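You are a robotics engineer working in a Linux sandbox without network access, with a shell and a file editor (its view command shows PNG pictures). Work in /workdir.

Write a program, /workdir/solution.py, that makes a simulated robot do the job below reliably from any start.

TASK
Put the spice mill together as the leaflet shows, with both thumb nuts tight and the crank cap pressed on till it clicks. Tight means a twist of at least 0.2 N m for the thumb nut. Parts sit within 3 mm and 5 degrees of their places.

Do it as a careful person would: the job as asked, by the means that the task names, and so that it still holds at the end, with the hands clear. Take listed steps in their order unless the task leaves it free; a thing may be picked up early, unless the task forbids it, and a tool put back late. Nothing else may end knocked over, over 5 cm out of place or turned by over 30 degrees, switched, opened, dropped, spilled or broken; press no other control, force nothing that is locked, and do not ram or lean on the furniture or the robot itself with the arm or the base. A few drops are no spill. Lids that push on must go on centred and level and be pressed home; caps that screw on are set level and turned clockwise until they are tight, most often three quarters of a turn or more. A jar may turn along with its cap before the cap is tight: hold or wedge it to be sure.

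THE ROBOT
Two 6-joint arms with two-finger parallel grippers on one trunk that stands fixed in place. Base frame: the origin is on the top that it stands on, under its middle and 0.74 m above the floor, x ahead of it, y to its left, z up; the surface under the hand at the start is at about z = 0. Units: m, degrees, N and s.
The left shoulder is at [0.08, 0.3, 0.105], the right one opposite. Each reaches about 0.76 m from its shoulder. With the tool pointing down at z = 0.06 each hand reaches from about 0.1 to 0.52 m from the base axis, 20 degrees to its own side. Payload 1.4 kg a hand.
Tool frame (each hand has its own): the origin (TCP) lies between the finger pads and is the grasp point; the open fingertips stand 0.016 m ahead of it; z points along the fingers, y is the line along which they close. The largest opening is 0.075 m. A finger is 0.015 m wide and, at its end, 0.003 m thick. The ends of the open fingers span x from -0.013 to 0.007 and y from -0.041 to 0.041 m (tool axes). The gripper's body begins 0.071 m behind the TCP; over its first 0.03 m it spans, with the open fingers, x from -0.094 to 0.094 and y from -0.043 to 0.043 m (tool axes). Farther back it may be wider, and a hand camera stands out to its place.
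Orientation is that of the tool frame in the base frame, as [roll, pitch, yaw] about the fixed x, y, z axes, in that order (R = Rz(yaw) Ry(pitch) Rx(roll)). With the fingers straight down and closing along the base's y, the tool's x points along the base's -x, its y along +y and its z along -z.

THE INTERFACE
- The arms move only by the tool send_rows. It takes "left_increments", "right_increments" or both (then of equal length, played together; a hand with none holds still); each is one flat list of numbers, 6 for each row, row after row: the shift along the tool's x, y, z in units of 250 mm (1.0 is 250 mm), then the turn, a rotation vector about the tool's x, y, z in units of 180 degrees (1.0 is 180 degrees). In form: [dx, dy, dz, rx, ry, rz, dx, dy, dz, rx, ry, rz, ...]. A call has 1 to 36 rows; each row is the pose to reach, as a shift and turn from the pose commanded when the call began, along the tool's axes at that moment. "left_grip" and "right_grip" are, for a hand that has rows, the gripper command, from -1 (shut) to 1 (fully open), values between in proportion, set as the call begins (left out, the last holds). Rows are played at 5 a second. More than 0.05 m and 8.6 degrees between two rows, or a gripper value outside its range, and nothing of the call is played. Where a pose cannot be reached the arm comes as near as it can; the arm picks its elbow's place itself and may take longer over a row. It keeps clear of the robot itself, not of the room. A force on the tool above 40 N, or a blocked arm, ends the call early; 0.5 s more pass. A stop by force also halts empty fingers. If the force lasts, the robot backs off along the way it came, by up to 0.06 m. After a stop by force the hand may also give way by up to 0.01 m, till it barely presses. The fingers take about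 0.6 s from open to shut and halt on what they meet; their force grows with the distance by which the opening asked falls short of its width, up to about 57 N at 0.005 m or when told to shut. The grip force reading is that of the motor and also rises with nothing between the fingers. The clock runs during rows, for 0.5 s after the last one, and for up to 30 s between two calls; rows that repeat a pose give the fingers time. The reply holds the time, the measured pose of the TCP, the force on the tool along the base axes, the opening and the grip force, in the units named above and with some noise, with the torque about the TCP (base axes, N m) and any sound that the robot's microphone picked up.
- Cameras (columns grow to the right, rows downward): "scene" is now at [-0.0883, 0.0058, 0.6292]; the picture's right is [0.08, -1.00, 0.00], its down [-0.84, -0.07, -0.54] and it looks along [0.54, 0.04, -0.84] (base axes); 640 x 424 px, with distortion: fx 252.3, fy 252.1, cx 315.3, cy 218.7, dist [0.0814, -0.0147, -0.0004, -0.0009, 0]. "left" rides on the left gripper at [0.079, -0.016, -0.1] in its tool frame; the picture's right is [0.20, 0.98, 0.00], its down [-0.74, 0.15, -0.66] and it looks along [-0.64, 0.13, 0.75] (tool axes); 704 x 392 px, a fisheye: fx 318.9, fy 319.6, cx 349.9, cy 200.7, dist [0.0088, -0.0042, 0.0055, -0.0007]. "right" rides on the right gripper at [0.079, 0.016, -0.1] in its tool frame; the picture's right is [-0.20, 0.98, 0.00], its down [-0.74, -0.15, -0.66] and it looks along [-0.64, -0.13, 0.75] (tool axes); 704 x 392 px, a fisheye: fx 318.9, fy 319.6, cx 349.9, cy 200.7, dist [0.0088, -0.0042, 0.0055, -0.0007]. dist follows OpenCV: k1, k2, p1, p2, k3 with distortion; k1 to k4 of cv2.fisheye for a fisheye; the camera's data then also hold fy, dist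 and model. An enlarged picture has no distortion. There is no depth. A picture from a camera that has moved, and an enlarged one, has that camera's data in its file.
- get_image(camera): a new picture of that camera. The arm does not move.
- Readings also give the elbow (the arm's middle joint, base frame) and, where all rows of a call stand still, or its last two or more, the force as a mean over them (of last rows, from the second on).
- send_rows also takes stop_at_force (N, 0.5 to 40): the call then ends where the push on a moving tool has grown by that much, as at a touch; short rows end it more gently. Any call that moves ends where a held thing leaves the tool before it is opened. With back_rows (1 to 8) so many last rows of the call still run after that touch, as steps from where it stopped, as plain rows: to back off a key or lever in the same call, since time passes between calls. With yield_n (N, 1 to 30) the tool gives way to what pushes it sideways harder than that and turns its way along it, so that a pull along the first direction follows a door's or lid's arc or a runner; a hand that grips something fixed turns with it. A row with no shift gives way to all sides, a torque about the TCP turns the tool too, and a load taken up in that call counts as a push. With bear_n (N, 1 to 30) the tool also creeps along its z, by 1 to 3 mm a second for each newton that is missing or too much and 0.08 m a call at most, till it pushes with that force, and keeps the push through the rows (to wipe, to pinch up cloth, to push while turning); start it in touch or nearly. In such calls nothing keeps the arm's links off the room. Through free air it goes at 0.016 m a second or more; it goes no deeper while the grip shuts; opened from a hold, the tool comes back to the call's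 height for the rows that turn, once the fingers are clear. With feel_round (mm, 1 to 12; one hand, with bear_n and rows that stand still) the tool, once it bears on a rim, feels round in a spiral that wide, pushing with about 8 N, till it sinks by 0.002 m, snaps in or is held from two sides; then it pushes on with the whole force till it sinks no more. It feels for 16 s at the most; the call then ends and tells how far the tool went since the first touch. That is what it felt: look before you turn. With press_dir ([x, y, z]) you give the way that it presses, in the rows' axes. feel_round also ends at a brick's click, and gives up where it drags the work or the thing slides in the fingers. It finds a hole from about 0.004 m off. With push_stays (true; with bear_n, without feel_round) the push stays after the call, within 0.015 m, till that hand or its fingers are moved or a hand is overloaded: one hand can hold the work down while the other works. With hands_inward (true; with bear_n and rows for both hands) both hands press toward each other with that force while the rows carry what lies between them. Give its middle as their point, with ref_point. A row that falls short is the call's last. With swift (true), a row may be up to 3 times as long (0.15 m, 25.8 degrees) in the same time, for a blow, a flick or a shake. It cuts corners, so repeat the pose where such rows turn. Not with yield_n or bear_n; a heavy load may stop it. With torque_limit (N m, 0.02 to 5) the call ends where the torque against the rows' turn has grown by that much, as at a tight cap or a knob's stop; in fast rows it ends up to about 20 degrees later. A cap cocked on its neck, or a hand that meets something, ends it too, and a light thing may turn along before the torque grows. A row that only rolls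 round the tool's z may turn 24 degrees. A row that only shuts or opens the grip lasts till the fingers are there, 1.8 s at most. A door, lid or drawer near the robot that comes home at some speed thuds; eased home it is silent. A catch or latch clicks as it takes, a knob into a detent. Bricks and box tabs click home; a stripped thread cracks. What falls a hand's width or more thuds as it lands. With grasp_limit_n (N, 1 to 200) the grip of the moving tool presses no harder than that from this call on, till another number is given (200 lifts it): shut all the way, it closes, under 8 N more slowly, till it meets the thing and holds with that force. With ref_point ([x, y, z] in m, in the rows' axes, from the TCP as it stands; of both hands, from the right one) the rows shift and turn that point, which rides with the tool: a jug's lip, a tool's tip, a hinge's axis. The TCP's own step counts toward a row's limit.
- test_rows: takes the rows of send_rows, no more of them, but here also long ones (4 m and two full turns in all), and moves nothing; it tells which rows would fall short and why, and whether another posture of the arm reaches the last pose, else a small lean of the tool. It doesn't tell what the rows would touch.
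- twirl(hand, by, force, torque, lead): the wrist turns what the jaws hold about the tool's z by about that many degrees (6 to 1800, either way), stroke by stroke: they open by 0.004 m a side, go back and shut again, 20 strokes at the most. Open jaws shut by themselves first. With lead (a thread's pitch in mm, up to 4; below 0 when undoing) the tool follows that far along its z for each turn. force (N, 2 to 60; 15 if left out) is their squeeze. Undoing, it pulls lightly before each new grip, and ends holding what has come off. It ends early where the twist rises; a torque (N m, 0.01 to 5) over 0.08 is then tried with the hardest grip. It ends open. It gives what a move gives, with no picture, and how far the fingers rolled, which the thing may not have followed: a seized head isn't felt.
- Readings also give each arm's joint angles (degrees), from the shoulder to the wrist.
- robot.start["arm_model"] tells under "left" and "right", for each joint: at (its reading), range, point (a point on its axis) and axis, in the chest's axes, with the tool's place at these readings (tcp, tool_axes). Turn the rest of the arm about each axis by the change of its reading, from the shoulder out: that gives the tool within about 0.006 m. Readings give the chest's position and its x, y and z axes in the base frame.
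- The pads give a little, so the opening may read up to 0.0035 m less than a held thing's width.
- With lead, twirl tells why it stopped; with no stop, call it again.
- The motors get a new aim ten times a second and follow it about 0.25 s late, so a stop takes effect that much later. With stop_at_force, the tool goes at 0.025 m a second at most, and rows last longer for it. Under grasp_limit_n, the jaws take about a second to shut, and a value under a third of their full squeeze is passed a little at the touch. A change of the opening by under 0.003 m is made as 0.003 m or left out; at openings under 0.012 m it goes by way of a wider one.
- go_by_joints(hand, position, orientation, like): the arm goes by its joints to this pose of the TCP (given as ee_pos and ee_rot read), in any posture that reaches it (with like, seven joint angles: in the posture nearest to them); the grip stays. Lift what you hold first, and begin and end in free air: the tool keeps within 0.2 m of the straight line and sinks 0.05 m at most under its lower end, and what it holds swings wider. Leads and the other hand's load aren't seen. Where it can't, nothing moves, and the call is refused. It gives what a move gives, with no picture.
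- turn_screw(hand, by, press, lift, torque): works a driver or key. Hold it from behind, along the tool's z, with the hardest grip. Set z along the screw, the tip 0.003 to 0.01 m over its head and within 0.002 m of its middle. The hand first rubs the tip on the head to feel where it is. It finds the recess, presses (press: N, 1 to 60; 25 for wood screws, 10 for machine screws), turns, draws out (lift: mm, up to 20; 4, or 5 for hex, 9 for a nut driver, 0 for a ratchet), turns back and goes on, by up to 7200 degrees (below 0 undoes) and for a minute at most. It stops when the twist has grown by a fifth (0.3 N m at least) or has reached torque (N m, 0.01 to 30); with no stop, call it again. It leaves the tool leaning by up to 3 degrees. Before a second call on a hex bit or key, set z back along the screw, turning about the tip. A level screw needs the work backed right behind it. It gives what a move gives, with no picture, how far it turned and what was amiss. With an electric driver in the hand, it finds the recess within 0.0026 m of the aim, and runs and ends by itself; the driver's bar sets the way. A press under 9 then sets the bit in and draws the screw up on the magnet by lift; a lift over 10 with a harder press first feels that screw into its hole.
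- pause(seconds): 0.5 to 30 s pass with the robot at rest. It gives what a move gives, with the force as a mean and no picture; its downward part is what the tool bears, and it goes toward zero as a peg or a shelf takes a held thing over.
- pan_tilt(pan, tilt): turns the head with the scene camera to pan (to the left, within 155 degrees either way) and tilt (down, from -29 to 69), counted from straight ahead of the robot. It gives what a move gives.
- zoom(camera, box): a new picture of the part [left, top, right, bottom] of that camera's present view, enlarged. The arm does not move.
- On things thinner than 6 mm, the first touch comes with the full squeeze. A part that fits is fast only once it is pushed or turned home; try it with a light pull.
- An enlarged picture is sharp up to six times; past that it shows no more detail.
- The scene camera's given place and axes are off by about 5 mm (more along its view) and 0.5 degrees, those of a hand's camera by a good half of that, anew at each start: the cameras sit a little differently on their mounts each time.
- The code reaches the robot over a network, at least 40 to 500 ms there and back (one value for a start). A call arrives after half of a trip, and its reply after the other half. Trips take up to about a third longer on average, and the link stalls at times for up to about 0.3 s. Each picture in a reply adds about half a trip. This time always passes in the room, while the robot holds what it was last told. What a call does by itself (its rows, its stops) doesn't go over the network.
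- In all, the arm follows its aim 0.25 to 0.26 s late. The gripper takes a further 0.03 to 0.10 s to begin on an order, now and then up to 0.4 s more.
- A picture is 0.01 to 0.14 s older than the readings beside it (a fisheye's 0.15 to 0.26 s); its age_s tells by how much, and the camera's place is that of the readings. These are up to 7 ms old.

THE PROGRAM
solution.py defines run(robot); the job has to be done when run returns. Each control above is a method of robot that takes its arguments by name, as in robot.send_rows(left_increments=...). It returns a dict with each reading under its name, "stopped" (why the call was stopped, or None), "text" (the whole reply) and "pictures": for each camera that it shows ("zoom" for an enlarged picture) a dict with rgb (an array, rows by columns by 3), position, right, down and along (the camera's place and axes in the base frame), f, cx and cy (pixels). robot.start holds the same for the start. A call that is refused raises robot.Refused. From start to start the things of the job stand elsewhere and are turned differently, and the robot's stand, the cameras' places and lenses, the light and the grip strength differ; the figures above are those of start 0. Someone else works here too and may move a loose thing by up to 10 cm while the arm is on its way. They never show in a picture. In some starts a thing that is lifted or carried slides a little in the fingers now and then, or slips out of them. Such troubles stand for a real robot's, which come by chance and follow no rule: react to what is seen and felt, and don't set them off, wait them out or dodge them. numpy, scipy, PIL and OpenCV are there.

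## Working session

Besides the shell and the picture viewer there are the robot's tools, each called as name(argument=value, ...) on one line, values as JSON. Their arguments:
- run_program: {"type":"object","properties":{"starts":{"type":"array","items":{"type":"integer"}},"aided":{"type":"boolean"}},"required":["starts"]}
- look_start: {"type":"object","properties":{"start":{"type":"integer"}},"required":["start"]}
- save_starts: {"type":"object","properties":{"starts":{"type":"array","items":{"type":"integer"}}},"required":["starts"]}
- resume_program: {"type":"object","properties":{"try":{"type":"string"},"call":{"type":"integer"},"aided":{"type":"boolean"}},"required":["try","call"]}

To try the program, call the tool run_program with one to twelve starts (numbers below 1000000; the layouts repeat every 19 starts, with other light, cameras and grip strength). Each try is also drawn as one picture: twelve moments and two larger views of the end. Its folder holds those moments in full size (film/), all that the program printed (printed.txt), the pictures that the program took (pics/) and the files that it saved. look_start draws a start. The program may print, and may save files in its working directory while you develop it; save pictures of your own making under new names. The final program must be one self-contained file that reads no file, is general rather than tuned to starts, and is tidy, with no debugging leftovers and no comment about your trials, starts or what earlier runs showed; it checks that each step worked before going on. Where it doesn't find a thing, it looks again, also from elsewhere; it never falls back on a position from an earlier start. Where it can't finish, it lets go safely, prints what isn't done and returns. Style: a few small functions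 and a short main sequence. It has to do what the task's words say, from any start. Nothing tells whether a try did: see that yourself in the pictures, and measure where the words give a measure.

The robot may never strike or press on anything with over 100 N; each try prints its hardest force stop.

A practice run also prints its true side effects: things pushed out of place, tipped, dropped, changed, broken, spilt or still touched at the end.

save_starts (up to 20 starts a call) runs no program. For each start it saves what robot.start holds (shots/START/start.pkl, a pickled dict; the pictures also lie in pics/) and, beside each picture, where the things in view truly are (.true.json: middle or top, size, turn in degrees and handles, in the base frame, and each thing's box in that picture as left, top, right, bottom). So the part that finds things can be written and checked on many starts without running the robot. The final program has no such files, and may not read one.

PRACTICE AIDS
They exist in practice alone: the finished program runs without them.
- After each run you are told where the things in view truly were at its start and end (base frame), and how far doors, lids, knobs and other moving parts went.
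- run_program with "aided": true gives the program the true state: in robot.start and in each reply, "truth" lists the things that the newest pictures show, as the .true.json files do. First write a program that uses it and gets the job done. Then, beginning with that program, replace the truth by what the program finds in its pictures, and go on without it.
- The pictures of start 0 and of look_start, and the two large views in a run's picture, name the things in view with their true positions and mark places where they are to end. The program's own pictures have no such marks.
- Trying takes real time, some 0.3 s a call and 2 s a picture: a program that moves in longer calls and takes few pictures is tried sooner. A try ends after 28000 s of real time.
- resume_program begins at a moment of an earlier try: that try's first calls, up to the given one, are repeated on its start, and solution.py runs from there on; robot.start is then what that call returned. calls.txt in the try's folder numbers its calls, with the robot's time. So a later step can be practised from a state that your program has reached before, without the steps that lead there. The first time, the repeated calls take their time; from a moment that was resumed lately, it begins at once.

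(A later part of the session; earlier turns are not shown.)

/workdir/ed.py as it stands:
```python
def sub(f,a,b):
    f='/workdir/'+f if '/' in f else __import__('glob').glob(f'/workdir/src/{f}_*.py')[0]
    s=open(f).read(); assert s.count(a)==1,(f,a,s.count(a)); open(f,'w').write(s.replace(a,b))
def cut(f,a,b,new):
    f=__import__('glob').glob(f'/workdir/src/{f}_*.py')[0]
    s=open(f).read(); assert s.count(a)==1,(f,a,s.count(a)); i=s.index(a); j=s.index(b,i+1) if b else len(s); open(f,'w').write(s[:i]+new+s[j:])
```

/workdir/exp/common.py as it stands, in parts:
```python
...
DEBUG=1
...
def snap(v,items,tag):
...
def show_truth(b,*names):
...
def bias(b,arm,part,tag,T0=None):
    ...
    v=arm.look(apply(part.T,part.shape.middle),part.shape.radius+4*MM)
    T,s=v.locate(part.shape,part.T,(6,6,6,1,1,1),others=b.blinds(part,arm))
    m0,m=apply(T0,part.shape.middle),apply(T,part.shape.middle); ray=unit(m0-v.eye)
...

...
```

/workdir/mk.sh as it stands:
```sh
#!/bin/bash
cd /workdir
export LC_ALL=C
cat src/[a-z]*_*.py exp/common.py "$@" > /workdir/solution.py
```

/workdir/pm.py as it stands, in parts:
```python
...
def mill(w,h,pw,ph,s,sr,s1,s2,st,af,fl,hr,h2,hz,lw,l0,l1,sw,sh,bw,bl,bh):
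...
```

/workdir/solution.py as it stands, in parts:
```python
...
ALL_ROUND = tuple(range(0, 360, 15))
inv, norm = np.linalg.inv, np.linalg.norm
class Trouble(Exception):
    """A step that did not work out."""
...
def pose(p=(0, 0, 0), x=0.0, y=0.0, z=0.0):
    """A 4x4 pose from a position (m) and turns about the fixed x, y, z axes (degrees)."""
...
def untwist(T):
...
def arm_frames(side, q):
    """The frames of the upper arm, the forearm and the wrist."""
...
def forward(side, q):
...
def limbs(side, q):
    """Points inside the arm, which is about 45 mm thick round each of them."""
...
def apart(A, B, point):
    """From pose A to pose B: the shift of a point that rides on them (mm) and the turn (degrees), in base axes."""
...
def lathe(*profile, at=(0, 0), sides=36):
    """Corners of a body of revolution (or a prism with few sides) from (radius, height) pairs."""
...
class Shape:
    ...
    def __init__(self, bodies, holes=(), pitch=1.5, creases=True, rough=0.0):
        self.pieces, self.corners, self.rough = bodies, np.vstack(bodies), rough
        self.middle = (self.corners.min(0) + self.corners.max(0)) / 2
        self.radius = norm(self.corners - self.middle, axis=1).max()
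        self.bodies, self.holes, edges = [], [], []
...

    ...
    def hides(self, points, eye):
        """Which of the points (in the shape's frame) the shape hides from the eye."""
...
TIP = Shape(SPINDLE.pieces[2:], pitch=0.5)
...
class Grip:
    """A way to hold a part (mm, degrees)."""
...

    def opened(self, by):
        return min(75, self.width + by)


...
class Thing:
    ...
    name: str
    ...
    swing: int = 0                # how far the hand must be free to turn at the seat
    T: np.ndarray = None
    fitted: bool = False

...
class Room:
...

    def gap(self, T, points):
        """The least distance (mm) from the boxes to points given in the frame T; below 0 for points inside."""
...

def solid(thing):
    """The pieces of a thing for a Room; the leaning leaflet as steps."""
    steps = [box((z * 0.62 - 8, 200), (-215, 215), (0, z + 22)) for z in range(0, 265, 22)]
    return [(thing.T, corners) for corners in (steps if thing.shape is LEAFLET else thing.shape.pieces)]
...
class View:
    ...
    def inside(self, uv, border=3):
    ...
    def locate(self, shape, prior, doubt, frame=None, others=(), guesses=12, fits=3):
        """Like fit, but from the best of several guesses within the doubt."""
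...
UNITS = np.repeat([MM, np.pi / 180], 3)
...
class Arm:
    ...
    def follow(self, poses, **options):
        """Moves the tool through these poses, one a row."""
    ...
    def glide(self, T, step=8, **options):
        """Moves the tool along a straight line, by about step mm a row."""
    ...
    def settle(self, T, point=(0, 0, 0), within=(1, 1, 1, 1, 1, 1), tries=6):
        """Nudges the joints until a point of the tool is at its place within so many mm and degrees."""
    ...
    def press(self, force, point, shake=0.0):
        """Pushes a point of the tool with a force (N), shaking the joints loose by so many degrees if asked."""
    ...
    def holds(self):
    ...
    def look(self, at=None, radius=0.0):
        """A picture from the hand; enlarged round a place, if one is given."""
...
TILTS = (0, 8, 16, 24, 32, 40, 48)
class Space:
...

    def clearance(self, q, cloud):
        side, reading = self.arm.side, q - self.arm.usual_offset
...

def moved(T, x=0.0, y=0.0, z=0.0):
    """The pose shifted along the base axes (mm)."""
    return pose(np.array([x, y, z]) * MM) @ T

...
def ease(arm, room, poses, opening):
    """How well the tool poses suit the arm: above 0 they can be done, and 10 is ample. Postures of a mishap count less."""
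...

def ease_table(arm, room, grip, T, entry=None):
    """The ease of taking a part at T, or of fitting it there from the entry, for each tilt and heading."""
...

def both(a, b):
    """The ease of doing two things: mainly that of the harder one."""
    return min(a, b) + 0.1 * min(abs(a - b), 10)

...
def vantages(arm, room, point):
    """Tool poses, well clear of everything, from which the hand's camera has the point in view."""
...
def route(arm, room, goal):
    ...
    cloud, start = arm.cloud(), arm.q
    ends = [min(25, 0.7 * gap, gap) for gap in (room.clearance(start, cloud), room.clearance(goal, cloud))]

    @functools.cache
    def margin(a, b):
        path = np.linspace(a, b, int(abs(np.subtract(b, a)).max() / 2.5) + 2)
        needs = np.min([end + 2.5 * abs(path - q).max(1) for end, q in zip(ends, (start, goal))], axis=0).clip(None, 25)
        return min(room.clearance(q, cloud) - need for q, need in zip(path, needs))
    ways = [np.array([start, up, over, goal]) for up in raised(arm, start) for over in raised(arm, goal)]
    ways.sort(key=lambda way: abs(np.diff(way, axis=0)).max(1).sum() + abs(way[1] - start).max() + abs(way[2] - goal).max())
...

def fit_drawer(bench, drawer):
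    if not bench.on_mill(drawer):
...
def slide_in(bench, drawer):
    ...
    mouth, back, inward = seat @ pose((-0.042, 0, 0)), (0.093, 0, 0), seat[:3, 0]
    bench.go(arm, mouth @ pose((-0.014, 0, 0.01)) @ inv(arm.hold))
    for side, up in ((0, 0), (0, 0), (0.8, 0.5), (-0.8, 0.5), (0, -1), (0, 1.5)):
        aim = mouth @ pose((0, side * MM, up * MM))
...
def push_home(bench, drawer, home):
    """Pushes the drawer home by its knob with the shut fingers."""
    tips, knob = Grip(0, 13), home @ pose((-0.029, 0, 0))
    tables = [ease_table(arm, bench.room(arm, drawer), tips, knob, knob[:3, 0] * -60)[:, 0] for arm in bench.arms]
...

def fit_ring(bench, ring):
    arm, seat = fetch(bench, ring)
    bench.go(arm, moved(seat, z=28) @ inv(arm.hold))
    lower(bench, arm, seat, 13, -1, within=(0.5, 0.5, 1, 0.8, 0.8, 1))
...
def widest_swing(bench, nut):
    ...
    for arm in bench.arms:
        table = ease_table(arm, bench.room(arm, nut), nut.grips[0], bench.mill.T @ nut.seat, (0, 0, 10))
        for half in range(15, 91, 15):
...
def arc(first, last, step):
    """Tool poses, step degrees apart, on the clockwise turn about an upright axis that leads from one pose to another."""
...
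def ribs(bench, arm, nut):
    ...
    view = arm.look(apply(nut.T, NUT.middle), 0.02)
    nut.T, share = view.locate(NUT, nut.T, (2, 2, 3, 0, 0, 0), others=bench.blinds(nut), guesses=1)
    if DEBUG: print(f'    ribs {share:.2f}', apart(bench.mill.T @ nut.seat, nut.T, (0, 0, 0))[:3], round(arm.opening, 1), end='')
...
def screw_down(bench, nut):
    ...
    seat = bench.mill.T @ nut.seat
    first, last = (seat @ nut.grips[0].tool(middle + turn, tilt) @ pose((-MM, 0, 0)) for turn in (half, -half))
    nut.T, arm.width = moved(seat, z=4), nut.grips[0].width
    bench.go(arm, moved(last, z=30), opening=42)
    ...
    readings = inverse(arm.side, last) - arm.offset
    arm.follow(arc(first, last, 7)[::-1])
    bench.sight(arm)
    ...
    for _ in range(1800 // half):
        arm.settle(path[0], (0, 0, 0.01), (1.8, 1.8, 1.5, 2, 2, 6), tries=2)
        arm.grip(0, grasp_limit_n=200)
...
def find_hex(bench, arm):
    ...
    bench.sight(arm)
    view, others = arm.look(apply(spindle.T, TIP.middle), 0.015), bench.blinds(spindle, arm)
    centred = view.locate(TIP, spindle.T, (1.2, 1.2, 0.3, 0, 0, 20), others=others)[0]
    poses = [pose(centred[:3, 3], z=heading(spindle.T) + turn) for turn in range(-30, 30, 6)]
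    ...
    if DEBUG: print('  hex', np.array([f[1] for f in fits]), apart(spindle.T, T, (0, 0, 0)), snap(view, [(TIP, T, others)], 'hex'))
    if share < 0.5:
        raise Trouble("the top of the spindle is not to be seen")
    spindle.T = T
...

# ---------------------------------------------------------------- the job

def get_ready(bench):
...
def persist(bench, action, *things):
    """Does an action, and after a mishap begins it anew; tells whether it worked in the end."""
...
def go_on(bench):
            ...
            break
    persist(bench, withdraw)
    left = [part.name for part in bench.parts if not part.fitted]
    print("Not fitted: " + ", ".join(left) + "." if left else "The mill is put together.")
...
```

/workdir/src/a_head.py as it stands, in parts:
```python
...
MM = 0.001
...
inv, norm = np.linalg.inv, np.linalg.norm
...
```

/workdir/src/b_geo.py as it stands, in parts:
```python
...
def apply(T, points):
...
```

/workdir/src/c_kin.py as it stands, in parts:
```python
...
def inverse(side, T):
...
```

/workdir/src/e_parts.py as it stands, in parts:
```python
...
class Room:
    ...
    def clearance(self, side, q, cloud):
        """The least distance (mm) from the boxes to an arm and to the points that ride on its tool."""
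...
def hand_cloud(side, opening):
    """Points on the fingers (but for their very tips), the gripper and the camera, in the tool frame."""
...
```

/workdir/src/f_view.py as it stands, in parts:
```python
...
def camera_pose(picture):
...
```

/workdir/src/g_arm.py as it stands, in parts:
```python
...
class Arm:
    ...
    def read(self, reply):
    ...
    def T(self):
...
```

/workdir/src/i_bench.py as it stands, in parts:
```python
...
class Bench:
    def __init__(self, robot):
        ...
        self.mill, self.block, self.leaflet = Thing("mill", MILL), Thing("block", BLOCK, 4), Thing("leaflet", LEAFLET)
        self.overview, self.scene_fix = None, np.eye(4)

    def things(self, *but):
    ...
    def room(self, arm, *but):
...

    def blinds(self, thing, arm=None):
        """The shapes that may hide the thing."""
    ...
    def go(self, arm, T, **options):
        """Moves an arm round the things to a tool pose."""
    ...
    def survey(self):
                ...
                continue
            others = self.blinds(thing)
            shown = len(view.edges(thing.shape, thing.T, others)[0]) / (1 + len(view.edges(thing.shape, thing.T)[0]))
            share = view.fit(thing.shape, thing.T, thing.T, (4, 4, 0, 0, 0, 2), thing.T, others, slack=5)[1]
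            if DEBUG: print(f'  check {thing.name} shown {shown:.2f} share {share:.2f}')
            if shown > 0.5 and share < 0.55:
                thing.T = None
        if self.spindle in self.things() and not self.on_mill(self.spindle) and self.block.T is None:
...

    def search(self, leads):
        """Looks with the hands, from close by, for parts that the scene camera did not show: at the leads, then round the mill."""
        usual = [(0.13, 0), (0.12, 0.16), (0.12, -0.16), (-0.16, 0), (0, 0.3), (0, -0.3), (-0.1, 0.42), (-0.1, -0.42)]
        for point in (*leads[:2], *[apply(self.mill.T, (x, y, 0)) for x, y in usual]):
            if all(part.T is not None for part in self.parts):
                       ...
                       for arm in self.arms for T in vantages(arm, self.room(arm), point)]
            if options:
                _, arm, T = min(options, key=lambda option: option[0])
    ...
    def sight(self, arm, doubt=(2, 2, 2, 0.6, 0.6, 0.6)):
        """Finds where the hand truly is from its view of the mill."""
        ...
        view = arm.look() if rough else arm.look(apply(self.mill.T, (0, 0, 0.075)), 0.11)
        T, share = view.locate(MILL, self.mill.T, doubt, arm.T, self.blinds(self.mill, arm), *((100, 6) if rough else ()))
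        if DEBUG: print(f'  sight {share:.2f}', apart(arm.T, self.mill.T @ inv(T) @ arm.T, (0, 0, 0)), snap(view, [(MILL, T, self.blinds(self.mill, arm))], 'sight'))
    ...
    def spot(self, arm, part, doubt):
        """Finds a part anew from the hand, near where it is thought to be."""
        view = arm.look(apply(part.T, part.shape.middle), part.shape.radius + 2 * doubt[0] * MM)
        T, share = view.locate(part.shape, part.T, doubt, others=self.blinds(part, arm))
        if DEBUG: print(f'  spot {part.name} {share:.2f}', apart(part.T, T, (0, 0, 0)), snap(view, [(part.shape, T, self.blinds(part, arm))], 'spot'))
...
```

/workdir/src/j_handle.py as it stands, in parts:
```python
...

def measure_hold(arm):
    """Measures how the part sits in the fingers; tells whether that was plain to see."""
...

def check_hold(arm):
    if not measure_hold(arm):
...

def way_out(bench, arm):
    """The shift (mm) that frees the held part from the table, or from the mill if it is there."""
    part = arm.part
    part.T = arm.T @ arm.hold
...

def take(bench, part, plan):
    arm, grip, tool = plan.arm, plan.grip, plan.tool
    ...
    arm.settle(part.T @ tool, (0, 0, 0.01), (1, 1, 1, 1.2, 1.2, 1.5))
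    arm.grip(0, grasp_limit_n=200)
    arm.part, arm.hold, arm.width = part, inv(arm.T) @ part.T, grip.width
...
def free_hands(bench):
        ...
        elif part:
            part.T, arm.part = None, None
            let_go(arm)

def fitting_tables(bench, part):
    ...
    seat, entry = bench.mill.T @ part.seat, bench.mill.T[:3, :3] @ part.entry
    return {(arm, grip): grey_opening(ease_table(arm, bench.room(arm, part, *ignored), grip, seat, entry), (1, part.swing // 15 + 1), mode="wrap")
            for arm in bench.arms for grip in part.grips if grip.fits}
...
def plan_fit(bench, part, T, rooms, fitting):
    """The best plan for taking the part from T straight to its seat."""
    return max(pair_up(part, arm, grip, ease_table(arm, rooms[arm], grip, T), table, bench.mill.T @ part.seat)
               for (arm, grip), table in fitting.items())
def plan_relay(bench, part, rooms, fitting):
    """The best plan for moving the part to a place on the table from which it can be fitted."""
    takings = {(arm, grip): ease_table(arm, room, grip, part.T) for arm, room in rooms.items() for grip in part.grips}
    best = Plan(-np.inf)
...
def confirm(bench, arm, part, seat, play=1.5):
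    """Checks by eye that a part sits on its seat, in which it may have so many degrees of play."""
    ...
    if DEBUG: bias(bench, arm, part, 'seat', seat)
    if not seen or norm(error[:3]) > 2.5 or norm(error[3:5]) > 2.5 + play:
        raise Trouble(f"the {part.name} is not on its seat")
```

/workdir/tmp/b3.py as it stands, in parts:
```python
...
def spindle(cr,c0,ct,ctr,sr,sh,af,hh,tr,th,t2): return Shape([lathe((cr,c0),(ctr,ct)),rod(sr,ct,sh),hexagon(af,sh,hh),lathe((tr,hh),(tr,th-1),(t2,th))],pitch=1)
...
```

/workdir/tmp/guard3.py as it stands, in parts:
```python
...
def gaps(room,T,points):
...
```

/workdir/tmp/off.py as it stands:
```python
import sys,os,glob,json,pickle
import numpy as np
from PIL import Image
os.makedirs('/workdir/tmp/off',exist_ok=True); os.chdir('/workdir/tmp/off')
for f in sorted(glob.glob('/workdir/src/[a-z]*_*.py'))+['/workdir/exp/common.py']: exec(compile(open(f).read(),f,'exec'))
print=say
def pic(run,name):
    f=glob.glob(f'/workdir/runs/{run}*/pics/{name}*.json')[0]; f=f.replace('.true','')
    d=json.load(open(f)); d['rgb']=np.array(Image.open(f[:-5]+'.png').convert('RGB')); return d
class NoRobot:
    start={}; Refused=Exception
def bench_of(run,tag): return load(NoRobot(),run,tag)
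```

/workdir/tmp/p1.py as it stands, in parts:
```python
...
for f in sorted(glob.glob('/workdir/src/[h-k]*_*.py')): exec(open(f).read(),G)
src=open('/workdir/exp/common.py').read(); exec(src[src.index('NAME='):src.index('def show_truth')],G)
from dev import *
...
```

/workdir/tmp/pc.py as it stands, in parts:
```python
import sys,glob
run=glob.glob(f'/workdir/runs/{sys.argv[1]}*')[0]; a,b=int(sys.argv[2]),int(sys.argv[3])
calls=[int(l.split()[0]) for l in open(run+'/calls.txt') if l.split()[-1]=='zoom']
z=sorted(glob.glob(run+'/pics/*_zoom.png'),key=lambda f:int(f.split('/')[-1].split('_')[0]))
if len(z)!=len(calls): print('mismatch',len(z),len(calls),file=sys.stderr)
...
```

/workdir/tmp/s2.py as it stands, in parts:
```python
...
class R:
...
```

View /workdir/tmp/a.png

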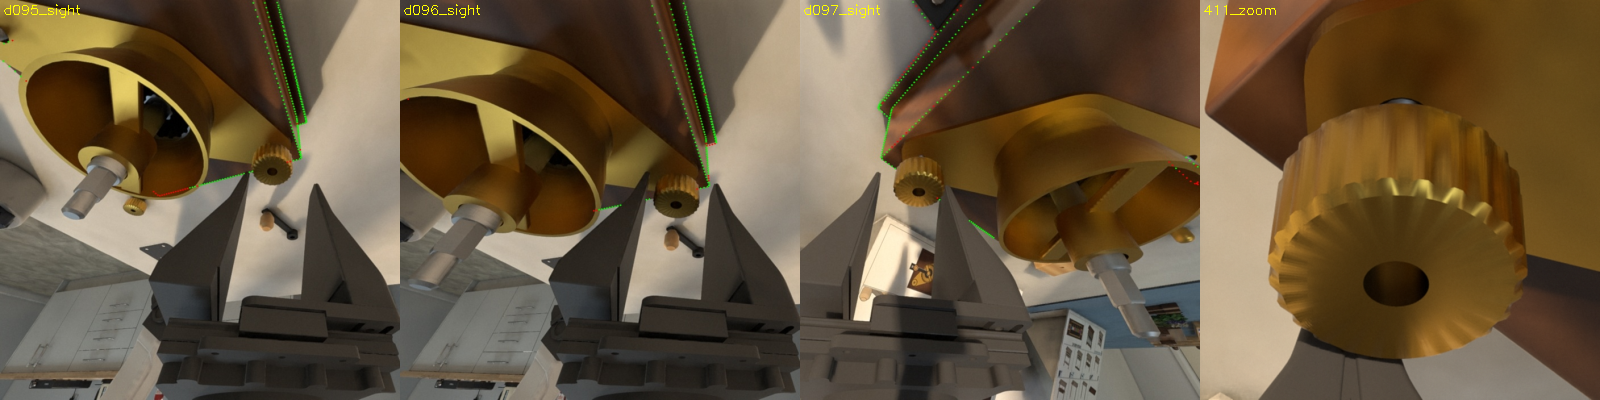

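```bash
cd /workdir && python3 tmp/pc.py 047_start5 363 371; cat > tmp/q.py <<'E'
exec(open('/workdir/tmp/off.py').read())
b=bench_of('047_start5','3'); arm=b.arms[0]
seat=b.mill.T@b.nuts[0].seat
print('usual',arm.usual_offset)
for n in ('408','409','410','411'):
    d=pic('047_start5',n+'_zoom')
    print(n,d.keys() if n=='408' else '')
    arm.reading=camera_pose(d)@inv(arm.given_mount); arm.offset=arm.usual_offset
    print(inverse(1,arm.reading), 'nut in tool',apply(inv(arm.T),apply(seat,(0,0,0.01)))/MM)
E
python3 tmp/q.py; awk '$1=="settle"||$1=="follow"||$1=="grip"' runs/047_start5/lag.txt | wc -l
```

```text
/workdir/runs/047_start5/pics/402_zoom.png /workdir/runs/047_start5/pics/404_zoom.png /workdir/runs/047_start5/pics/406_zoom.png /workdir/runs/047_start5/pics/411_zoom.png
usual [-0.81  0.39  0.54  3.82  1.2  -1.29]
598Traceback (most recent call last):
  File "/workdir/tmp/q.py", line 6, in <module>
    d=pic('047_start5',n+'_zoom')
  File "<string>", line 8, in pic
IndexError: list index out of range
```

```bash
cd /workdir && sed -i "s/('408','409','410','411')/('402','404','406','411')/" tmp/q.py && python3 tmp/q.py; ls runs/047_start5/pics | grep -E '^(40|41)' | grep png | tr '\n' ' '
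```

```text
usual [-0.81  0.39  0.54  3.82  1.2  -1.29]
402 
[ 49.09  42.17  44.31  83.25  80.28 -69.  ] nut in tool [ 13.49 -10.87  36.85]
404 
[ 48.84  42.51  50.95  79.49  80.35 -69.33] nut in tool [ 4.2  -4.66  7.39]
406 
[42.89 39.68 55.95 76.5  98.52 75.64] nut in tool [15.42  0.22  3.96]
411 
[42.99 39.61 56.02 75.98 99.25 76.14] nut in tool [17.33  2.31  3.4 ]
402_zoom.png 404_zoom.png 406_zoom.png 411_zoom.png 413_scene.png 415_zoom.png 417_zoom.png 419_zoom.png 
```

```bash
cd /workdir && n=$(awk '$1<=370 && $NF=="send_rows"' runs/047_start5/calls.txt | wc -l); echo $n; wc -l runs/047_start5/lag.txt; grep -c send_rows runs/047_start5/calls.txt; sed -n "$((n-6)),$((n+1))p" runs/047_start5/lag.txt | python3 -c "
import sys,numpy as np
np.set_printoptions(precision=1,suppress=True,linewidth=200)
for l in sys.stdin:
    w=l.split(); v=np.array(w[3:],float); print(w[0],w[1],'mot',v[6:12],'aim-mot',v[12:18]-v[6:12],'F',v[18:])"
```

```text
247
687 runs/047_start5/lag.txt
687
travel -1 mot [  2.4 -27.3  74.9  59.7  89.3   1.4] aim-mot [ 0.5  0.4  0.5 -1.3  1.5  1.2] F [-0.1  1.3  2.2]
travel 1 mot [ 49.   41.9  45.5  83.1  80.1 -69. ] aim-mot [ 0.5  2.  -3.6  4.4 -0.  -1.4] F [-6.3  6.3 -4.5]
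follow 1 mot [ 48.8  42.3  51.4  79.4  80.2 -69.4] aim-mot [-0.1  0.5 -0.5 -0.4  0.9 -1.7] F [ 2.3 -4.3  5.8]
follow 1 mot [42.9 39.8 55.8 76.6 98.5 75.5] aim-mot [ 0.8 -1.2 -1.2  3.4 -1.2  0.6] F [ 8.1 -3.8  2.2]
settle 1 mot [43.  39.8 55.8 76.4 98.4 75.7] aim-mot [ 2.4 -0.5 -2.2  3.3 -3.1 -0. ] F [ 7.2 -0.4  0.1]
settle 1 mot [43.1 39.8 55.8 76.5 98.5 75.7] aim-mot [ 2.4 -0.3 -2.6  3.6 -3.3  0. ] F [ 5.7  1.8 -0.9]
grip 1 mot [43.  39.7 55.8 76.  99.3 76.1] aim-mot [ 2.5 -0.2 -2.6  4.1 -4.1 -0.3] F [ 6.8  1.5 -0.7]
travel 1 mot [  4.5 -27.6  74.9  57.1  88.2   1.8] aim-mot [ 0.8  0.1  0.5 -2.6 -0.6 -1.4] F [-0.4 -1.8  2.7]
```

```bash
cd /workdir && cat > tmp/q.py <<'E'
exec(open('/workdir/tmp/off.py').read())
b=bench_of('047_start5','3'); arm=b.arms[0]
for n in ('402','404','406','411'):
    d=pic('047_start5',n+'_zoom')
    arm.reading=camera_pose(d)@inv(arm.given_mount); arm.offset=arm.usual_offset
    print(n,'spindle top in tool',apply(inv(arm.T),apply(b.mill.T,(0,0,0.162)))/MM, 'clear',b.room(arm,b.nuts[0]).clearance(arm.q,hand_cloud(1,40)))
print(b.leaflet.T[:3,3],b.mill.T[:3,3],arm.lag)
E
python3 tmp/q.py; cat > tmp/x.py <<'E'
def run(robot):
    robot.pan_tilt(pan=0,tilt=45)
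    robot.get_image(camera='scene')
    robot.zoom(camera='scene',box=[230,90,430,290])
    robot.get_image(camera='left'); robot.get_image(camera='right')
E
./mk.sh tmp/x.py
```

```text
402 spindle top in tool [ 18.89 -77.15 -43.43] clear 23.138420656323433
404 spindle top in tool [ 11.64 -74.92 -69.26] clear 9.385960176587105
406 spindle top in tool [ 18.32  69.72 -73.69] clear 6.100415252149105
411 spindle top in tool [ 18.5   71.39 -74.66] clear 7.682549301534891
[0.49 0.27 0.  ] [0.31 0.04 0.  ] [[-0.39 -2.15 -1.44 -1.65 -1.04 -0.79]
 [ 0.45  1.41  0.96  1.2   1.15  0.85]]
```

resume_program(try="047_start5", call=369, aided=true)

```text
start 5: the program ran to its end; ended at 582 s after 5 calls; force stops 0; side effects: mill hopper is still touched; picture: runs/048_start5/film.png
truly, at the start (base frame, m): mill drawer middle [0.265, 0.249, 0.02], turned 51.0 degrees; ring burr middle [0.394, 0.219, 0.013], turned 26.0 degrees; burr spindle middle [0.404, 0.353, 0.063], turned -81.0 degrees; brass hopper middle [0.508, -0.064, 0.032], turned 172.0 degrees; mill crank middle [0.32, -0.206, 0.016], turned 107.0 degrees; thumb nut middle [0.422, -0.216, 0.009], turned 41.0 degrees; thumb nut middle [0.145, 0.078, 0.009], turned -143.0 degrees; crank cap middle [0.252, 0.363, 0.009], turned -148.0 degrees; spindle block middle [0.404, 0.353, 0.008], turned -81.0 degrees; leaflet middle [0.617, 0.261, 0.133], turned -91.0 degrees
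truly, at the end (base frame, m): mill drawer middle [0.289, 0.03, 0.029], turned -90.0 degrees; ring burr middle [0.325, 0.03, 0.073], turned -30.0 degrees; burr spindle middle [0.324, 0.03, 0.107], turned -133.0 degrees; brass hopper middle [0.324, 0.03, 0.106], turned 135.0 degrees; mill crank middle [0.32, -0.206, 0.016], turned 107.0 degrees; thumb nut middle [0.376, -0.021, 0.092], turned 91.0 degrees; thumb nut middle [0.139, -0.093, 0.009], turned -144.0 degrees; crank cap middle [0.252, 0.363, 0.009], turned -148.0 degrees; leaflet middle [0.617, 0.261, 0.133], turned -91.0 degrees; spindle block middle [0.403, 0.353, 0.008], turned -81.0 degrees
```

```bash
cd /workdir && ls runs/048_start5/pics/*.png runs/048_start5/film | tail -20; rm -f tmp/a.png; python3 mont.py tmp/a.png 2 750 $(ls runs/048_start5/pics/*_zoom.png | tail -1) $(ls runs/048_start5/pics/*_left.png | tail -1) $(ls runs/048_start5/film/*|tail -2)
```

```text
runs/048_start5/pics/417_scene.png
runs/048_start5/pics/418_zoom.png
runs/048_start5/pics/419_left.png
runs/048_start5/pics/420_right.png

runs/048_start5/film:
00_0s.png
01_26s.png
02_57s.png
03_91s.png
04_115s.png
05_144s.png
06_199s.png
07_253s.png
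08_321s.png
09_398s.png
10_520s.png
11_582s.png
```

View /workdir/tmp/a.png

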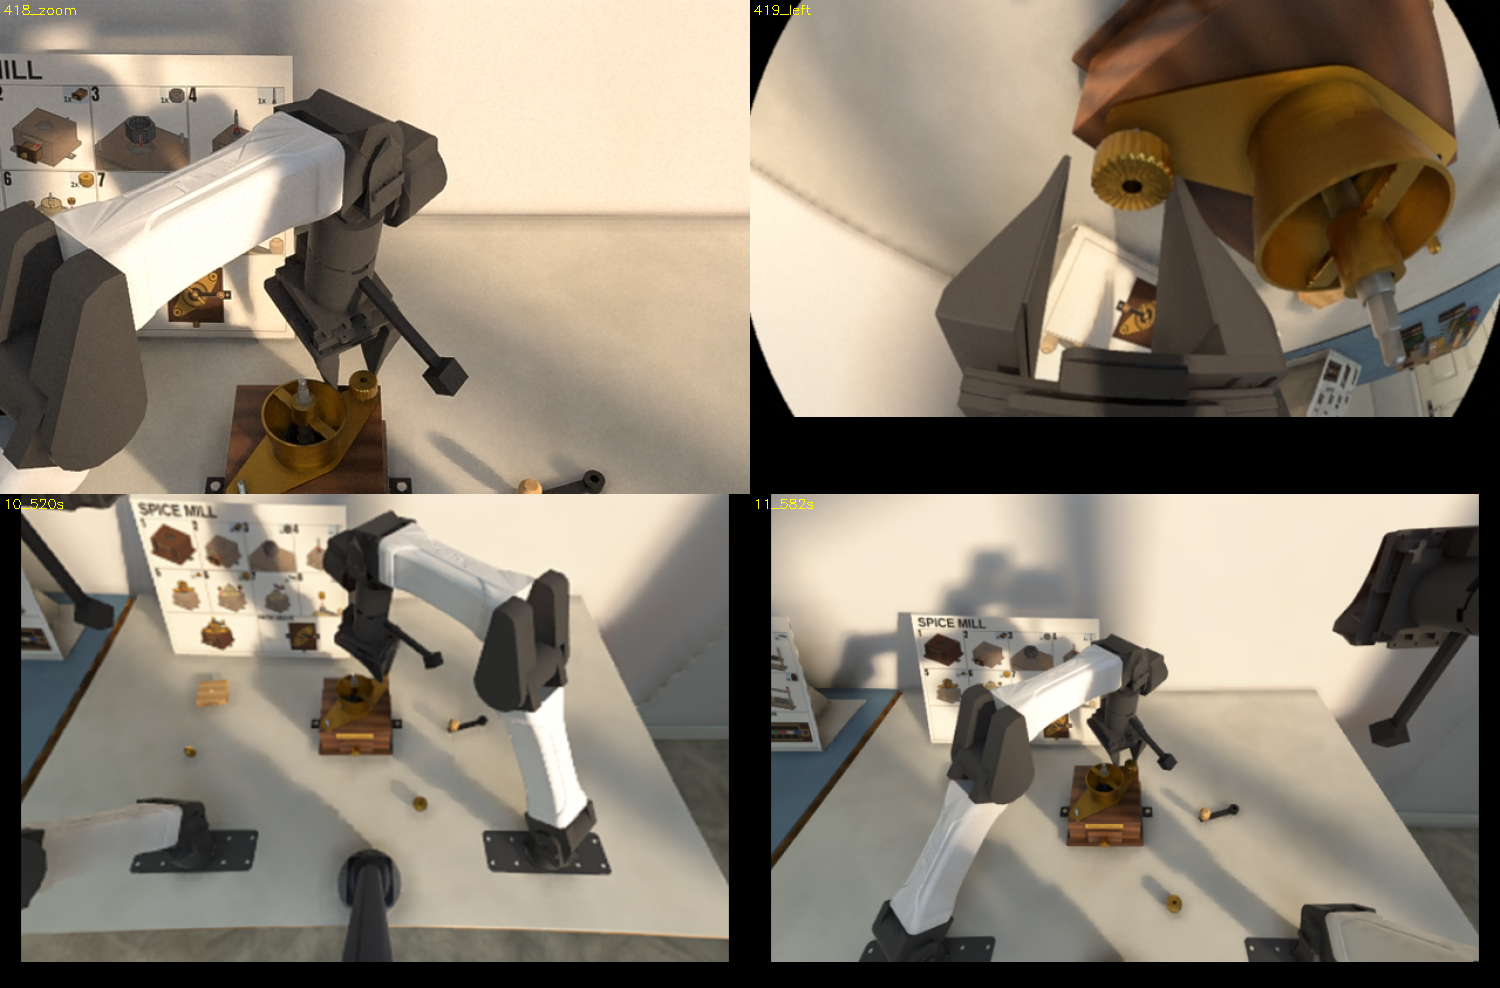

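```bash
cd /workdir && cat > tmp/e1.py <<'E'
from ed import *
# ---- shapes / room
sub('d',"""        self.middle = (self.corners.min(0) + self.corners.max(0)) / 2
""","""        self.middle, self.top = (self.corners.min(0) + self.corners.max(0)) / 2, self.corners[:, 2].max() / MM
""")
cut('e','    def gap(self, T, points):','\n\ndef solid','''    def gaps(self, T, points):
        """The least distance (mm) from each box to points given in the frame T; below 0 for points inside."""
        frames = self.frames @ T.astype(np.float32)
        beyond = abs(frames[..., :3] @ points.T.astype(np.float32) + frames[..., 3:]) - self.halves[..., None]
        outside = np.sqrt((np.maximum(beyond, 0) ** 2).sum(1).min(1))
        return (outside if outside.all() else np.where(outside > 0, outside, beyond.max(1).min(1))) / MM

    def gap(self, T, points):
        return float(self.gaps(T, points).min())

    def arm_gaps(self, side, q, cloud):
        """The least distance (mm) from each box to an arm and to the points that ride on its tool."""
        return np.minimum(self.gaps(forward(side, q), cloud), self.gaps(np.eye(4), limbs(side, q)) - 45)
''')
sub('e',"""    def opened(self, by):""",'''    def standoff(self, part, tool, above):
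        """The tool pose in the part's frame, drawn back till the fingertips are so many mm above the part."""
        return tool @ pose((0, 0, (part.shape.top - self.tips + above) * MM / tool[2, 2]))

    def opened(self, by):''')
sub('e',"""    T: np.ndarray = None
    fitted""","""    T: np.ndarray = None
    fitted""")
# ---- space / route
cut('h','    def clearance(self, q, cloud):','\n\ndef moved','''    def gaps(self, q, cloud):
        side, reading = self.arm.side, q - self.arm.usual_offset
        return np.r_[self.room.arm_gaps(side, q, cloud), self.body.arm_gaps(side, reading, cloud) - 4,
                     self.upper_arm.gaps(inv(arm_frames(side, q)[0]) @ forward(side, reading), cloud)]

    def clearance(self, q, cloud):
        return float(self.gaps(q, cloud).min())
''')
sub('h',"""    ends = [min(25, 0.7 * gap, gap) for gap in (room.clearance(start, cloud), room.clearance(goal, cloud))]
""","""    ends = [(np.minimum(0.7 * gaps, gaps), q) for q in (start, goal) for gaps in [room.gaps(q, cloud)]]
""")
sub('h',"""        needs = np.min([end + 2.5 * abs(path - q).max(1) for end, q in zip(ends, (start, goal))], axis=0).clip(None, 25)
        return min(room.clearance(q, cloud) - need for q, need in zip(path, needs))
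""","""        needs = np.min([gaps + 2.5 * abs(path - q).max(1, keepdims=True) for gaps, q in ends], axis=0).clip(None, 25)
        return min((room.gaps(q, cloud) - need).min() for q, need in zip(path, needs))
""")
cut('h','def ease_table(','\n\ndef both','''def ease_table(arm, room, grip, part, T, entry=None):
    """The ease of taking a part at T, or of fitting it there from the entry, for each tilt and heading."""
    table = np.full((len(TILTS), len(ALL_ROUND)), -99.0)
    for (i, tilt), heading in itertools.product(enumerate(TILTS), grip.headings if entry is None else ALL_ROUND):
        hold = grip.tool(heading, tilt)
        tool, over = T @ hold, T @ grip.standoff(part, hold, 15)
        poses = [tool, moved(tool, z=25), over] if entry is None else [tool, moved(tool, *entry), moved(tool, *np.add(entry, (0, 0, 8)))]
        score = ease(arm, room, poses, grip.opened(20 if entry is None else 10)) - 0.12 * tilt - 0.01 * abs(inverse(arm.side, tool)[5])
        if entry is None and score > -12:
            score -= np.clip(4 - room.room.gap(np.eye(4), np.linspace(apply(over, arm.lens.eye), tool[:3, 3], 20)), 0, 8)
        table[i, heading // 15] = score
    return table
''')
# ---- bench
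cut('i','    def blinds(self','\n    def go(','''    def blinds(self, thing, view):
        """The shapes that may hide the thing in a view."""
        line = np.linspace(view.eye, apply(thing.T, thing.shape.middle), 30)
        shapes = [(t.shape, t.T) for t in self.things(thing, self.leaflet)]
        shapes += [(arm.part.shape, arm.T @ arm.hold) for arm in self.arms if arm.part not in (None, thing)]
        return [(shape, T) for shape, T in shapes if norm(line - apply(T, shape.middle), axis=1).min() < shape.radius + thing.shape.radius + 0.01]

    def lose(self, thing):
        """Forgets a thing's pose, but for its place as a lead for the search."""
        self.last_seen, thing.T = [apply(thing.T, thing.shape.middle) * (1, 1, 0)], None
''')
sub('i',"self.overview, self.scene_fix = None, np.eye(4)","self.overview, self.scene_fix, self.last_seen = None, np.eye(4), []")
sub('i',"others = self.blinds(thing)\n","others = self.blinds(thing, view)\n")
sub('i',"""            if shown > 0.5 and share < 0.55:
                thing.T = None""","""            if shown > 0.5 and share < 0.55:
                self.lose(thing)""")
cut('i','        for point in (*leads[:2]','            if options:','''        for point in (*self.last_seen, *leads[:2], *[apply(self.mill.T, (x, y, 0)) for x, y in usual]):
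            if all(part.T is not None for part in self.parts):
                return
            options = [(self.hidden(point + lathe((45, 10), (15, 10), sides=12), apply(T, arm.lens.eye)) + 30 * norm(T[:3, 3] - point), arm, T)
                       for arm in self.arms for T in vantages(arm, self.room(arm), point)]
''')
sub('i',"    def search(self, leads):",'''    def hidden(self, points, eye):
        """How many of the points the things hide from the eye."""
        return np.any([t.shape.hides(apply(inv(t.T), points), apply(inv(t.T), eye)) for t in self.things()], axis=0).sum()

    def search(self, leads):''')
s=open('/workdir/src/i_bench.py').read()
s=s.replace('self.blinds(self.mill, arm)','self.blinds(self.mill, view)').replace('self.blinds(part, arm)','self.blinds(part, view)')
open('/workdir/src/i_bench.py','w').write(s)
# ---- handling
cut('j','def measure_hold(arm):','\n\ndef way_out','''def measure_hold(bench, arm):
    """Measures how the part sits in the fingers; tells whether that was plain to see."""
    part, grasp = arm.part, arm.T @ pose((0, 0, 0.01))
    part.T = arm.T @ arm.hold
    if not arm.holds():
        raise Trouble(f"the {part.name} is not in the fingers")
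    view = arm.look(apply(part.T, part.shape.middle), part.shape.radius + 8 * MM)
    others = bench.blinds(part, view)
    T, share = view.locate(part.shape, part.T, (1.5, 0.5, 1.5, 0.7, 1.5, 0.7), grasp, others)
    if share < 0.62:
        slid = view.locate(part.shape, part.T, (5, 0.7, 5, 3, 12, 8), grasp, others, guesses=100, fits=6)
        T, share = slid if slid[1] > share + 0.05 else (T, share)
    if DEBUG: print(f'  hold {part.name} {arm.opening:.1f} {arm.reply.get(arm.name + "_grasp_force")}N {share:.2f}', untwist(inv(arm.T) @ T @ inv(arm.hold)) / UNITS, apply(inv(arm.T) @ T, part.shape.middle) / MM, snap(view, [(part.shape, T, others)], 'hold'))
    if share > 0.45:
        arm.hold = inv(arm.T) @ T
    return share > 0.45


def check_hold(bench, arm):
    before = arm.hold
    if not measure_hold(bench, arm) or norm(apart(before, arm.hold, (0, 0, 0))[3:]) > 10:
        raise Trouble(f"the {arm.part.name} sits askew in the fingers")
''')
cut('j','def take(bench','    arm.grip(0, grasp_limit_n=200)','''def reach_round(bench, part, plan):
    """Brings the open fingers round a part, by eye."""
    arm, (far, near) = plan.arm, (plan.grip.standoff(part, plan.tool, above) for above in (30, 5))
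    bench.go(arm, part.T @ far, opening=plan.grip.opened(20))
    if not bench.spot(arm, part, (10, 10, 5, 1, 1, 4)):
        bench.lose(part)
        arm.glide(moved(arm.T, z=30))
        raise Trouble(f"the {part.name} is not where it was")
    if DEBUG: print('   far', apart(arm.T, part.T @ far, (0, 0, 0)))
    arm.glide(part.T @ near)
    bench.spot(arm, part, (2, 2, 2, 0.7, 0.7, 1))
    if DEBUG: print('   near', apart(arm.T, part.T @ near, (0, 0, 0)))
    arm.settle(part.T @ near, (0, 0, 0.01), (2, 2, 3, 2, 2, 2), tries=3)
    arm.glide(part.T @ plan.tool, step=4)
    if DEBUG: print('   at', apart(arm.T, part.T @ plan.tool, (0, 0, 0)), arm.force)
    if norm(apart(arm.T, part.T @ plan.tool, (0, 0, 0))[:3]) > 9:
        arm.glide(part.T @ far)
        raise Trouble(f"the fingers do not get round the {part.name}")


def take(bench, part, plan):
    arm, grip = plan.arm, plan.grip
    reach_round(bench, part, plan)
    arm.settle(part.T @ plan.tool, (0, 0, 0.01), (1, 1, 1, 1.2, 1.2, 1.5))
''')
s=open('/workdir/src/j_handle.py').read()
s=s.replace('    check_hold(arm)','    check_hold(bench, arm)').replace('    measure_hold(arm)','    measure_hold(bench, arm)')
s=s.replace('grip, seat, entry)','grip, part, seat, entry)').replace('rooms[arm], grip, T)','rooms[arm], grip, part, T)').replace('room, grip, part.T)','room, grip, part, part.T)')
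s=s.replace("""            part.T, arm.part = None, None
""","""            part.T, arm.part = arm.T @ arm.hold, None
            bench.lose(part)
""")
s=s.replace("norm(error[:3]) > 2.5 or","norm(error[:3]) > 2.3 + play / 5 or")
open('/workdir/src/j_handle.py','w').write(s)
# ---- steps
sub('k',"""    bench.go(arm, mouth @ pose((-0.014, 0, 0.01)) @ inv(arm.hold))
""","""    before = mouth @ pose((-0.014, 0, 0)) @ inv(arm.hold)
    bench.go(arm, next(moved(before, z=z) for z in (80, 55, 30, 10) if z == 10 or ease(arm, bench.room(arm), [moved(before, z=z)], 65) > 0))
    bench.sight(arm)
    arm.glide(moved(before, z=10))
""")
cut('k','    tips, knob = Grip(0, 13)','\n\ndef fit_ring','''    tips, knob = Grip(0, 13), home @ pose((-0.037, 0, 0))
    tables = [ease_table(arm, bench.room(arm, drawer), tips, drawer, knob, knob[:3, 0] * -52)[:, 0] for arm in bench.arms]
    k, i = np.unravel_index(np.argmax(tables), np.shape(tables))
    arm, grip = bench.arms[k], tips.tool(0, TILTS[i])
    bench.go(arm, knob @ pose((-0.052, 0, 0.01)) @ grip, opening=0)
    bench.sight(arm)
    for x in (-50, -32, -12, 8):
        arm.glide(knob @ pose((x * MM, 0, 0)) @ grip, step=4)
        if DEBUG: print('  poke', x, apart(knob @ grip, arm.T, (0, 0, 0)), arm.force)
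    arm.press(10 * knob[:3, 0], (0, 0, 0.01), shake=0.3)
    if DEBUG: print('  poke', apart(knob @ grip, arm.T, (0, 0, 0)), arm.force)
    arm.glide(knob @ pose((-0.022, 0, 0.015)) @ grip, step=4)
    arm.grip(70)
    confirm(bench, arm, drawer, home)
''')
sub('k',"nut.grips[0], bench.mill.T @ nut.seat, (0, 0, 10))","TURNING, nut, bench.mill.T @ nut.seat, (0, 0, 10))")
sub('k',"others=bench.blinds(nut), guesses=1","others=bench.blinds(nut, view), guesses=1")
sub('k',"seat @ nut.grips[0].tool(middle","seat @ TURNING.tool(middle")
sub('k',"moved(seat, z=4), nut.grips[0].width","moved(seat, z=4), TURNING.width")
sub('k',"arm.follow(arc(first, last, 7)[::-1])","arm.follow([moved(T, z=4) for T in arc(first, last, 7)[::-1]])")
sub('k',"(1.8, 1.8, 1.5, 2, 2, 6), tries=2)","(1.8, 1.8, 1.8, 2, 2, 6), tries=3)")
sub('k',"def fit_drawer(","TURNING = Grip(26, 7)\n\n\ndef fit_drawer(")
sub('k',"""    view, others = arm.look(apply(spindle.T, TIP.middle), 0.015), bench.blinds(spindle, arm)
""","""    view = arm.look(apply(spindle.T, TIP.middle), 0.015)
    others = bench.blinds(spindle, view)
""")
sub('k',"""    if share < 0.5:
        raise Trouble("the top""","""    if share < 0.4:
        raise Trouble("the top""")
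sub('k',"""# ---------------------------------------------------------------- the job
""",'''def point_crank(bench):
    """Turns the crank, by its knob between the fingers, till it points as the leaflet shows."""
    crank, seat, knob = bench.crank, bench.mill.T @ bench.crank.seat, Grip(21, 18, 70, (0, 15, 30, 150, 165, 180, 195, 210, 330, 345))
    tables = [ease_table(arm, bench.room(arm, crank), knob, crank, seat) for arm in bench.arms]
    k, i, j = np.unravel_index(np.argmax(tables), np.shape(tables))
    arm, tool = bench.arms[k], knob.tool(ALL_ROUND[j], TILTS[i])
    bench.go(arm, seat @ knob.standoff(crank, tool, 25), opening=60)
    for _ in range(4):
        bench.sight(arm)
        crank.T = pose(seat[:3, 3], z=heading(crank.T))
        if not bench.spot(arm, crank, (0.7, 0.7, 0.7, 1, 1, 6)):
            raise Trouble("the crank is not to be seen")
        if DEBUG: print('  pointing', heading(inv(seat) @ crank.T)); show_truth(bench, 'mill crank')
        if abs(heading(inv(seat) @ crank.T)) < 2:
            return
        arm.glide(seat @ tool, step=4)
        bench.sight(arm)
        arm.settle(seat @ tool, (0, 0, 0.01), (0.7, 0.7, 1.5, 1.5, 1.5, 3))
        arm.grip(18, grasp_limit_n=8)
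        arm.grip(60)
        arm.glide(seat @ knob.standoff(crank, tool, 10))
    raise Trouble("the crank does not point as the leaflet shows")


# ---------------------------------------------------------------- the job
''')
sub('k',"""    persist(bench, withdraw)
""","""    if bench.cap.fitted:
        persist(bench, point_crank)
    persist(bench, withdraw)
""")
sub('exp/common.py','TRIES=4','TRIES=7')
sub('exp/common.py','b.blinds(part,arm)','b.blinds(part,v)')
E
python3 tmp/e1.py && ./mk.sh && python3 -c "import ast;ast.parse(open('solution.py').read())" && grep -n "blinds(\|ease_table(\|clearance(" solution.py | cut -c1-170 && cat tmp/p1.py
```

```text
735:    def clearance(self, q, cloud):
756:    gap = min(room.clearance(q, hand_cloud(arm.side, opening)) for q in postures)
760:def ease_table(arm, room, grip, part, T, entry=None):
805:        if joint_room(arm, T) > 6 and room.clearance(inverse(arm.side, T), hand_cloud(arm.side, 75)) > 40:
863:    def blinds(self, thing, view):
954:            others = self.blinds(thing, view)
987:        T, share = view.locate(MILL, self.mill.T, doubt, arm.T, self.blinds(self.mill, view), *((100, 6) if rough else ()))
988:        if DEBUG: print(f'  sight {share:.2f}', apart(arm.T, self.mill.T @ inv(T) @ arm.T, (0, 0, 0)), snap(view, [(MILL, T, self.blinds(self.mill, view))], 'sight'))
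1029:        T, share = view.locate(part.shape, part.T, doubt, others=self.blinds(part, view))
1030:        if DEBUG: print(f'  spot {part.name} {share:.2f}', apart(part.T, T, (0, 0, 0)), snap(view, [(part.shape, T, self.blinds(part, view))], 'spot'))
1049:    others = bench.blinds(part, view)
1164:    return {(arm, grip): grey_opening(ease_table(arm, bench.room(arm, part, *ignored), grip, part, seat, entry), (1, part.swing // 15 + 1), mode="wrap")
1174:    return max(pair_up(part, arm, grip, ease_table(arm, rooms[arm], grip, part, T), table, bench.mill.T @ part.seat)
1180:    takings = {(arm, grip): ease_table(arm, room, grip, part, part.T) for arm, room in rooms.items() for grip in part.grips}
1187:                plan = pair_up(part, arm, grip, taking, ease_table(arm, rooms[arm], grip, part, T), T)
1317:    tables = [ease_table(arm, bench.room(arm, drawer), tips, drawer, knob, knob[:3, 0] * -52)[:, 0] for arm in bench.arms]
1372:        table = ease_table(arm, bench.room(arm, nut), TURNING, nut, bench.mill.T @ nut.seat, (0, 0, 10))
1391:    nut.T, share = view.locate(NUT, nut.T, (2, 2, 3, 0, 0, 0), others=bench.blinds(nut, view), guesses=1)
1447:    others = bench.blinds(spindle, view)
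1498:    tables = [ease_table(arm, bench.room(arm, crank), knob, crank, seat) for arm in bench.arms]
1653:    T,s=v.locate(part.shape,part.T,(6,6,6,1,1,1),others=b.blinds(part,v))
import sys; sys.path.insert(0,'/workdir')
from dev import *
import dev
G=vars(dev)
for f in sorted(glob.glob('/workdir/src/[h-k]*_*.py')): exec(open(f).read(),G)
src=open('/workdir/exp/common.py').read(); exec(src[src.index('NAME='):src.index('def show_truth')],G)
from dev import *
G['DEBUG']=1; G['snap']=lambda *a:''
class R:
    def __init__(s,i): s.start=pickle.load(open(f'/workdir/shots/{i}/start.pkl','rb'))
def layout(i):
    b=G['Bench'](R(i)); L=pickle.load(open(f'/workdir/tmp/lay{i}.pkl','rb')); truth=L.pop()
    for t,T in zip((b.mill,b.block,b.leaflet,*b.parts),L): t.T=T
    for p in b.parts:
        if p.T is None:
            c=[G['tpose'](x) for x in truth.values() if x['name']==p.name]
            c=[T for T in c if all(norm(T[:2,3]-q.T[:2,3])>.03 for q in b.things())]
            if c: p.T=c[0]
            else: print('no truth for',p.name)
    return b
def take(b,part,plan): plan.arm.part=part
def set_down(b,arm,T): arm.part.T=T; arm.part=None
G['take']=take; G['set_down']=set_down
if __name__=='__main__':
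  for i in map(int,sys.argv[1:]):
    t0=time.time(); b=layout(i); print('== layout',i,b.mill.T[:2,3])
    for part in b.parts:
        if part.T is None: continue
        try:
            if part is b.drawer:
                for p in b.parts[1:]:
                    if G['in_lane'](b,p): 
                        if p is b.spindle: print('SPINDLE IN LANE')
                        else: G['fetch'](b,p,aside=True)
                if G['in_lane'](b,b.block): print('BLOCK IN LANE')
            arm,seat=G['fetch'](b,part); arm.part=None
            if part in b.nuts:
                G['DEBUG']=0; r=G['widest_swing'](b,part); print('  swing',r[0].name,r[1:]); G['DEBUG']=1
        except G['Trouble'] as e: print('TROUBLE',e); seat=b.mill.T@part.seat
        part.T=seat@pose((0.0483*(part is b.drawer),0,0)); part.fitted=True
    print('time',round(time.time()-t0),flush=True)
```

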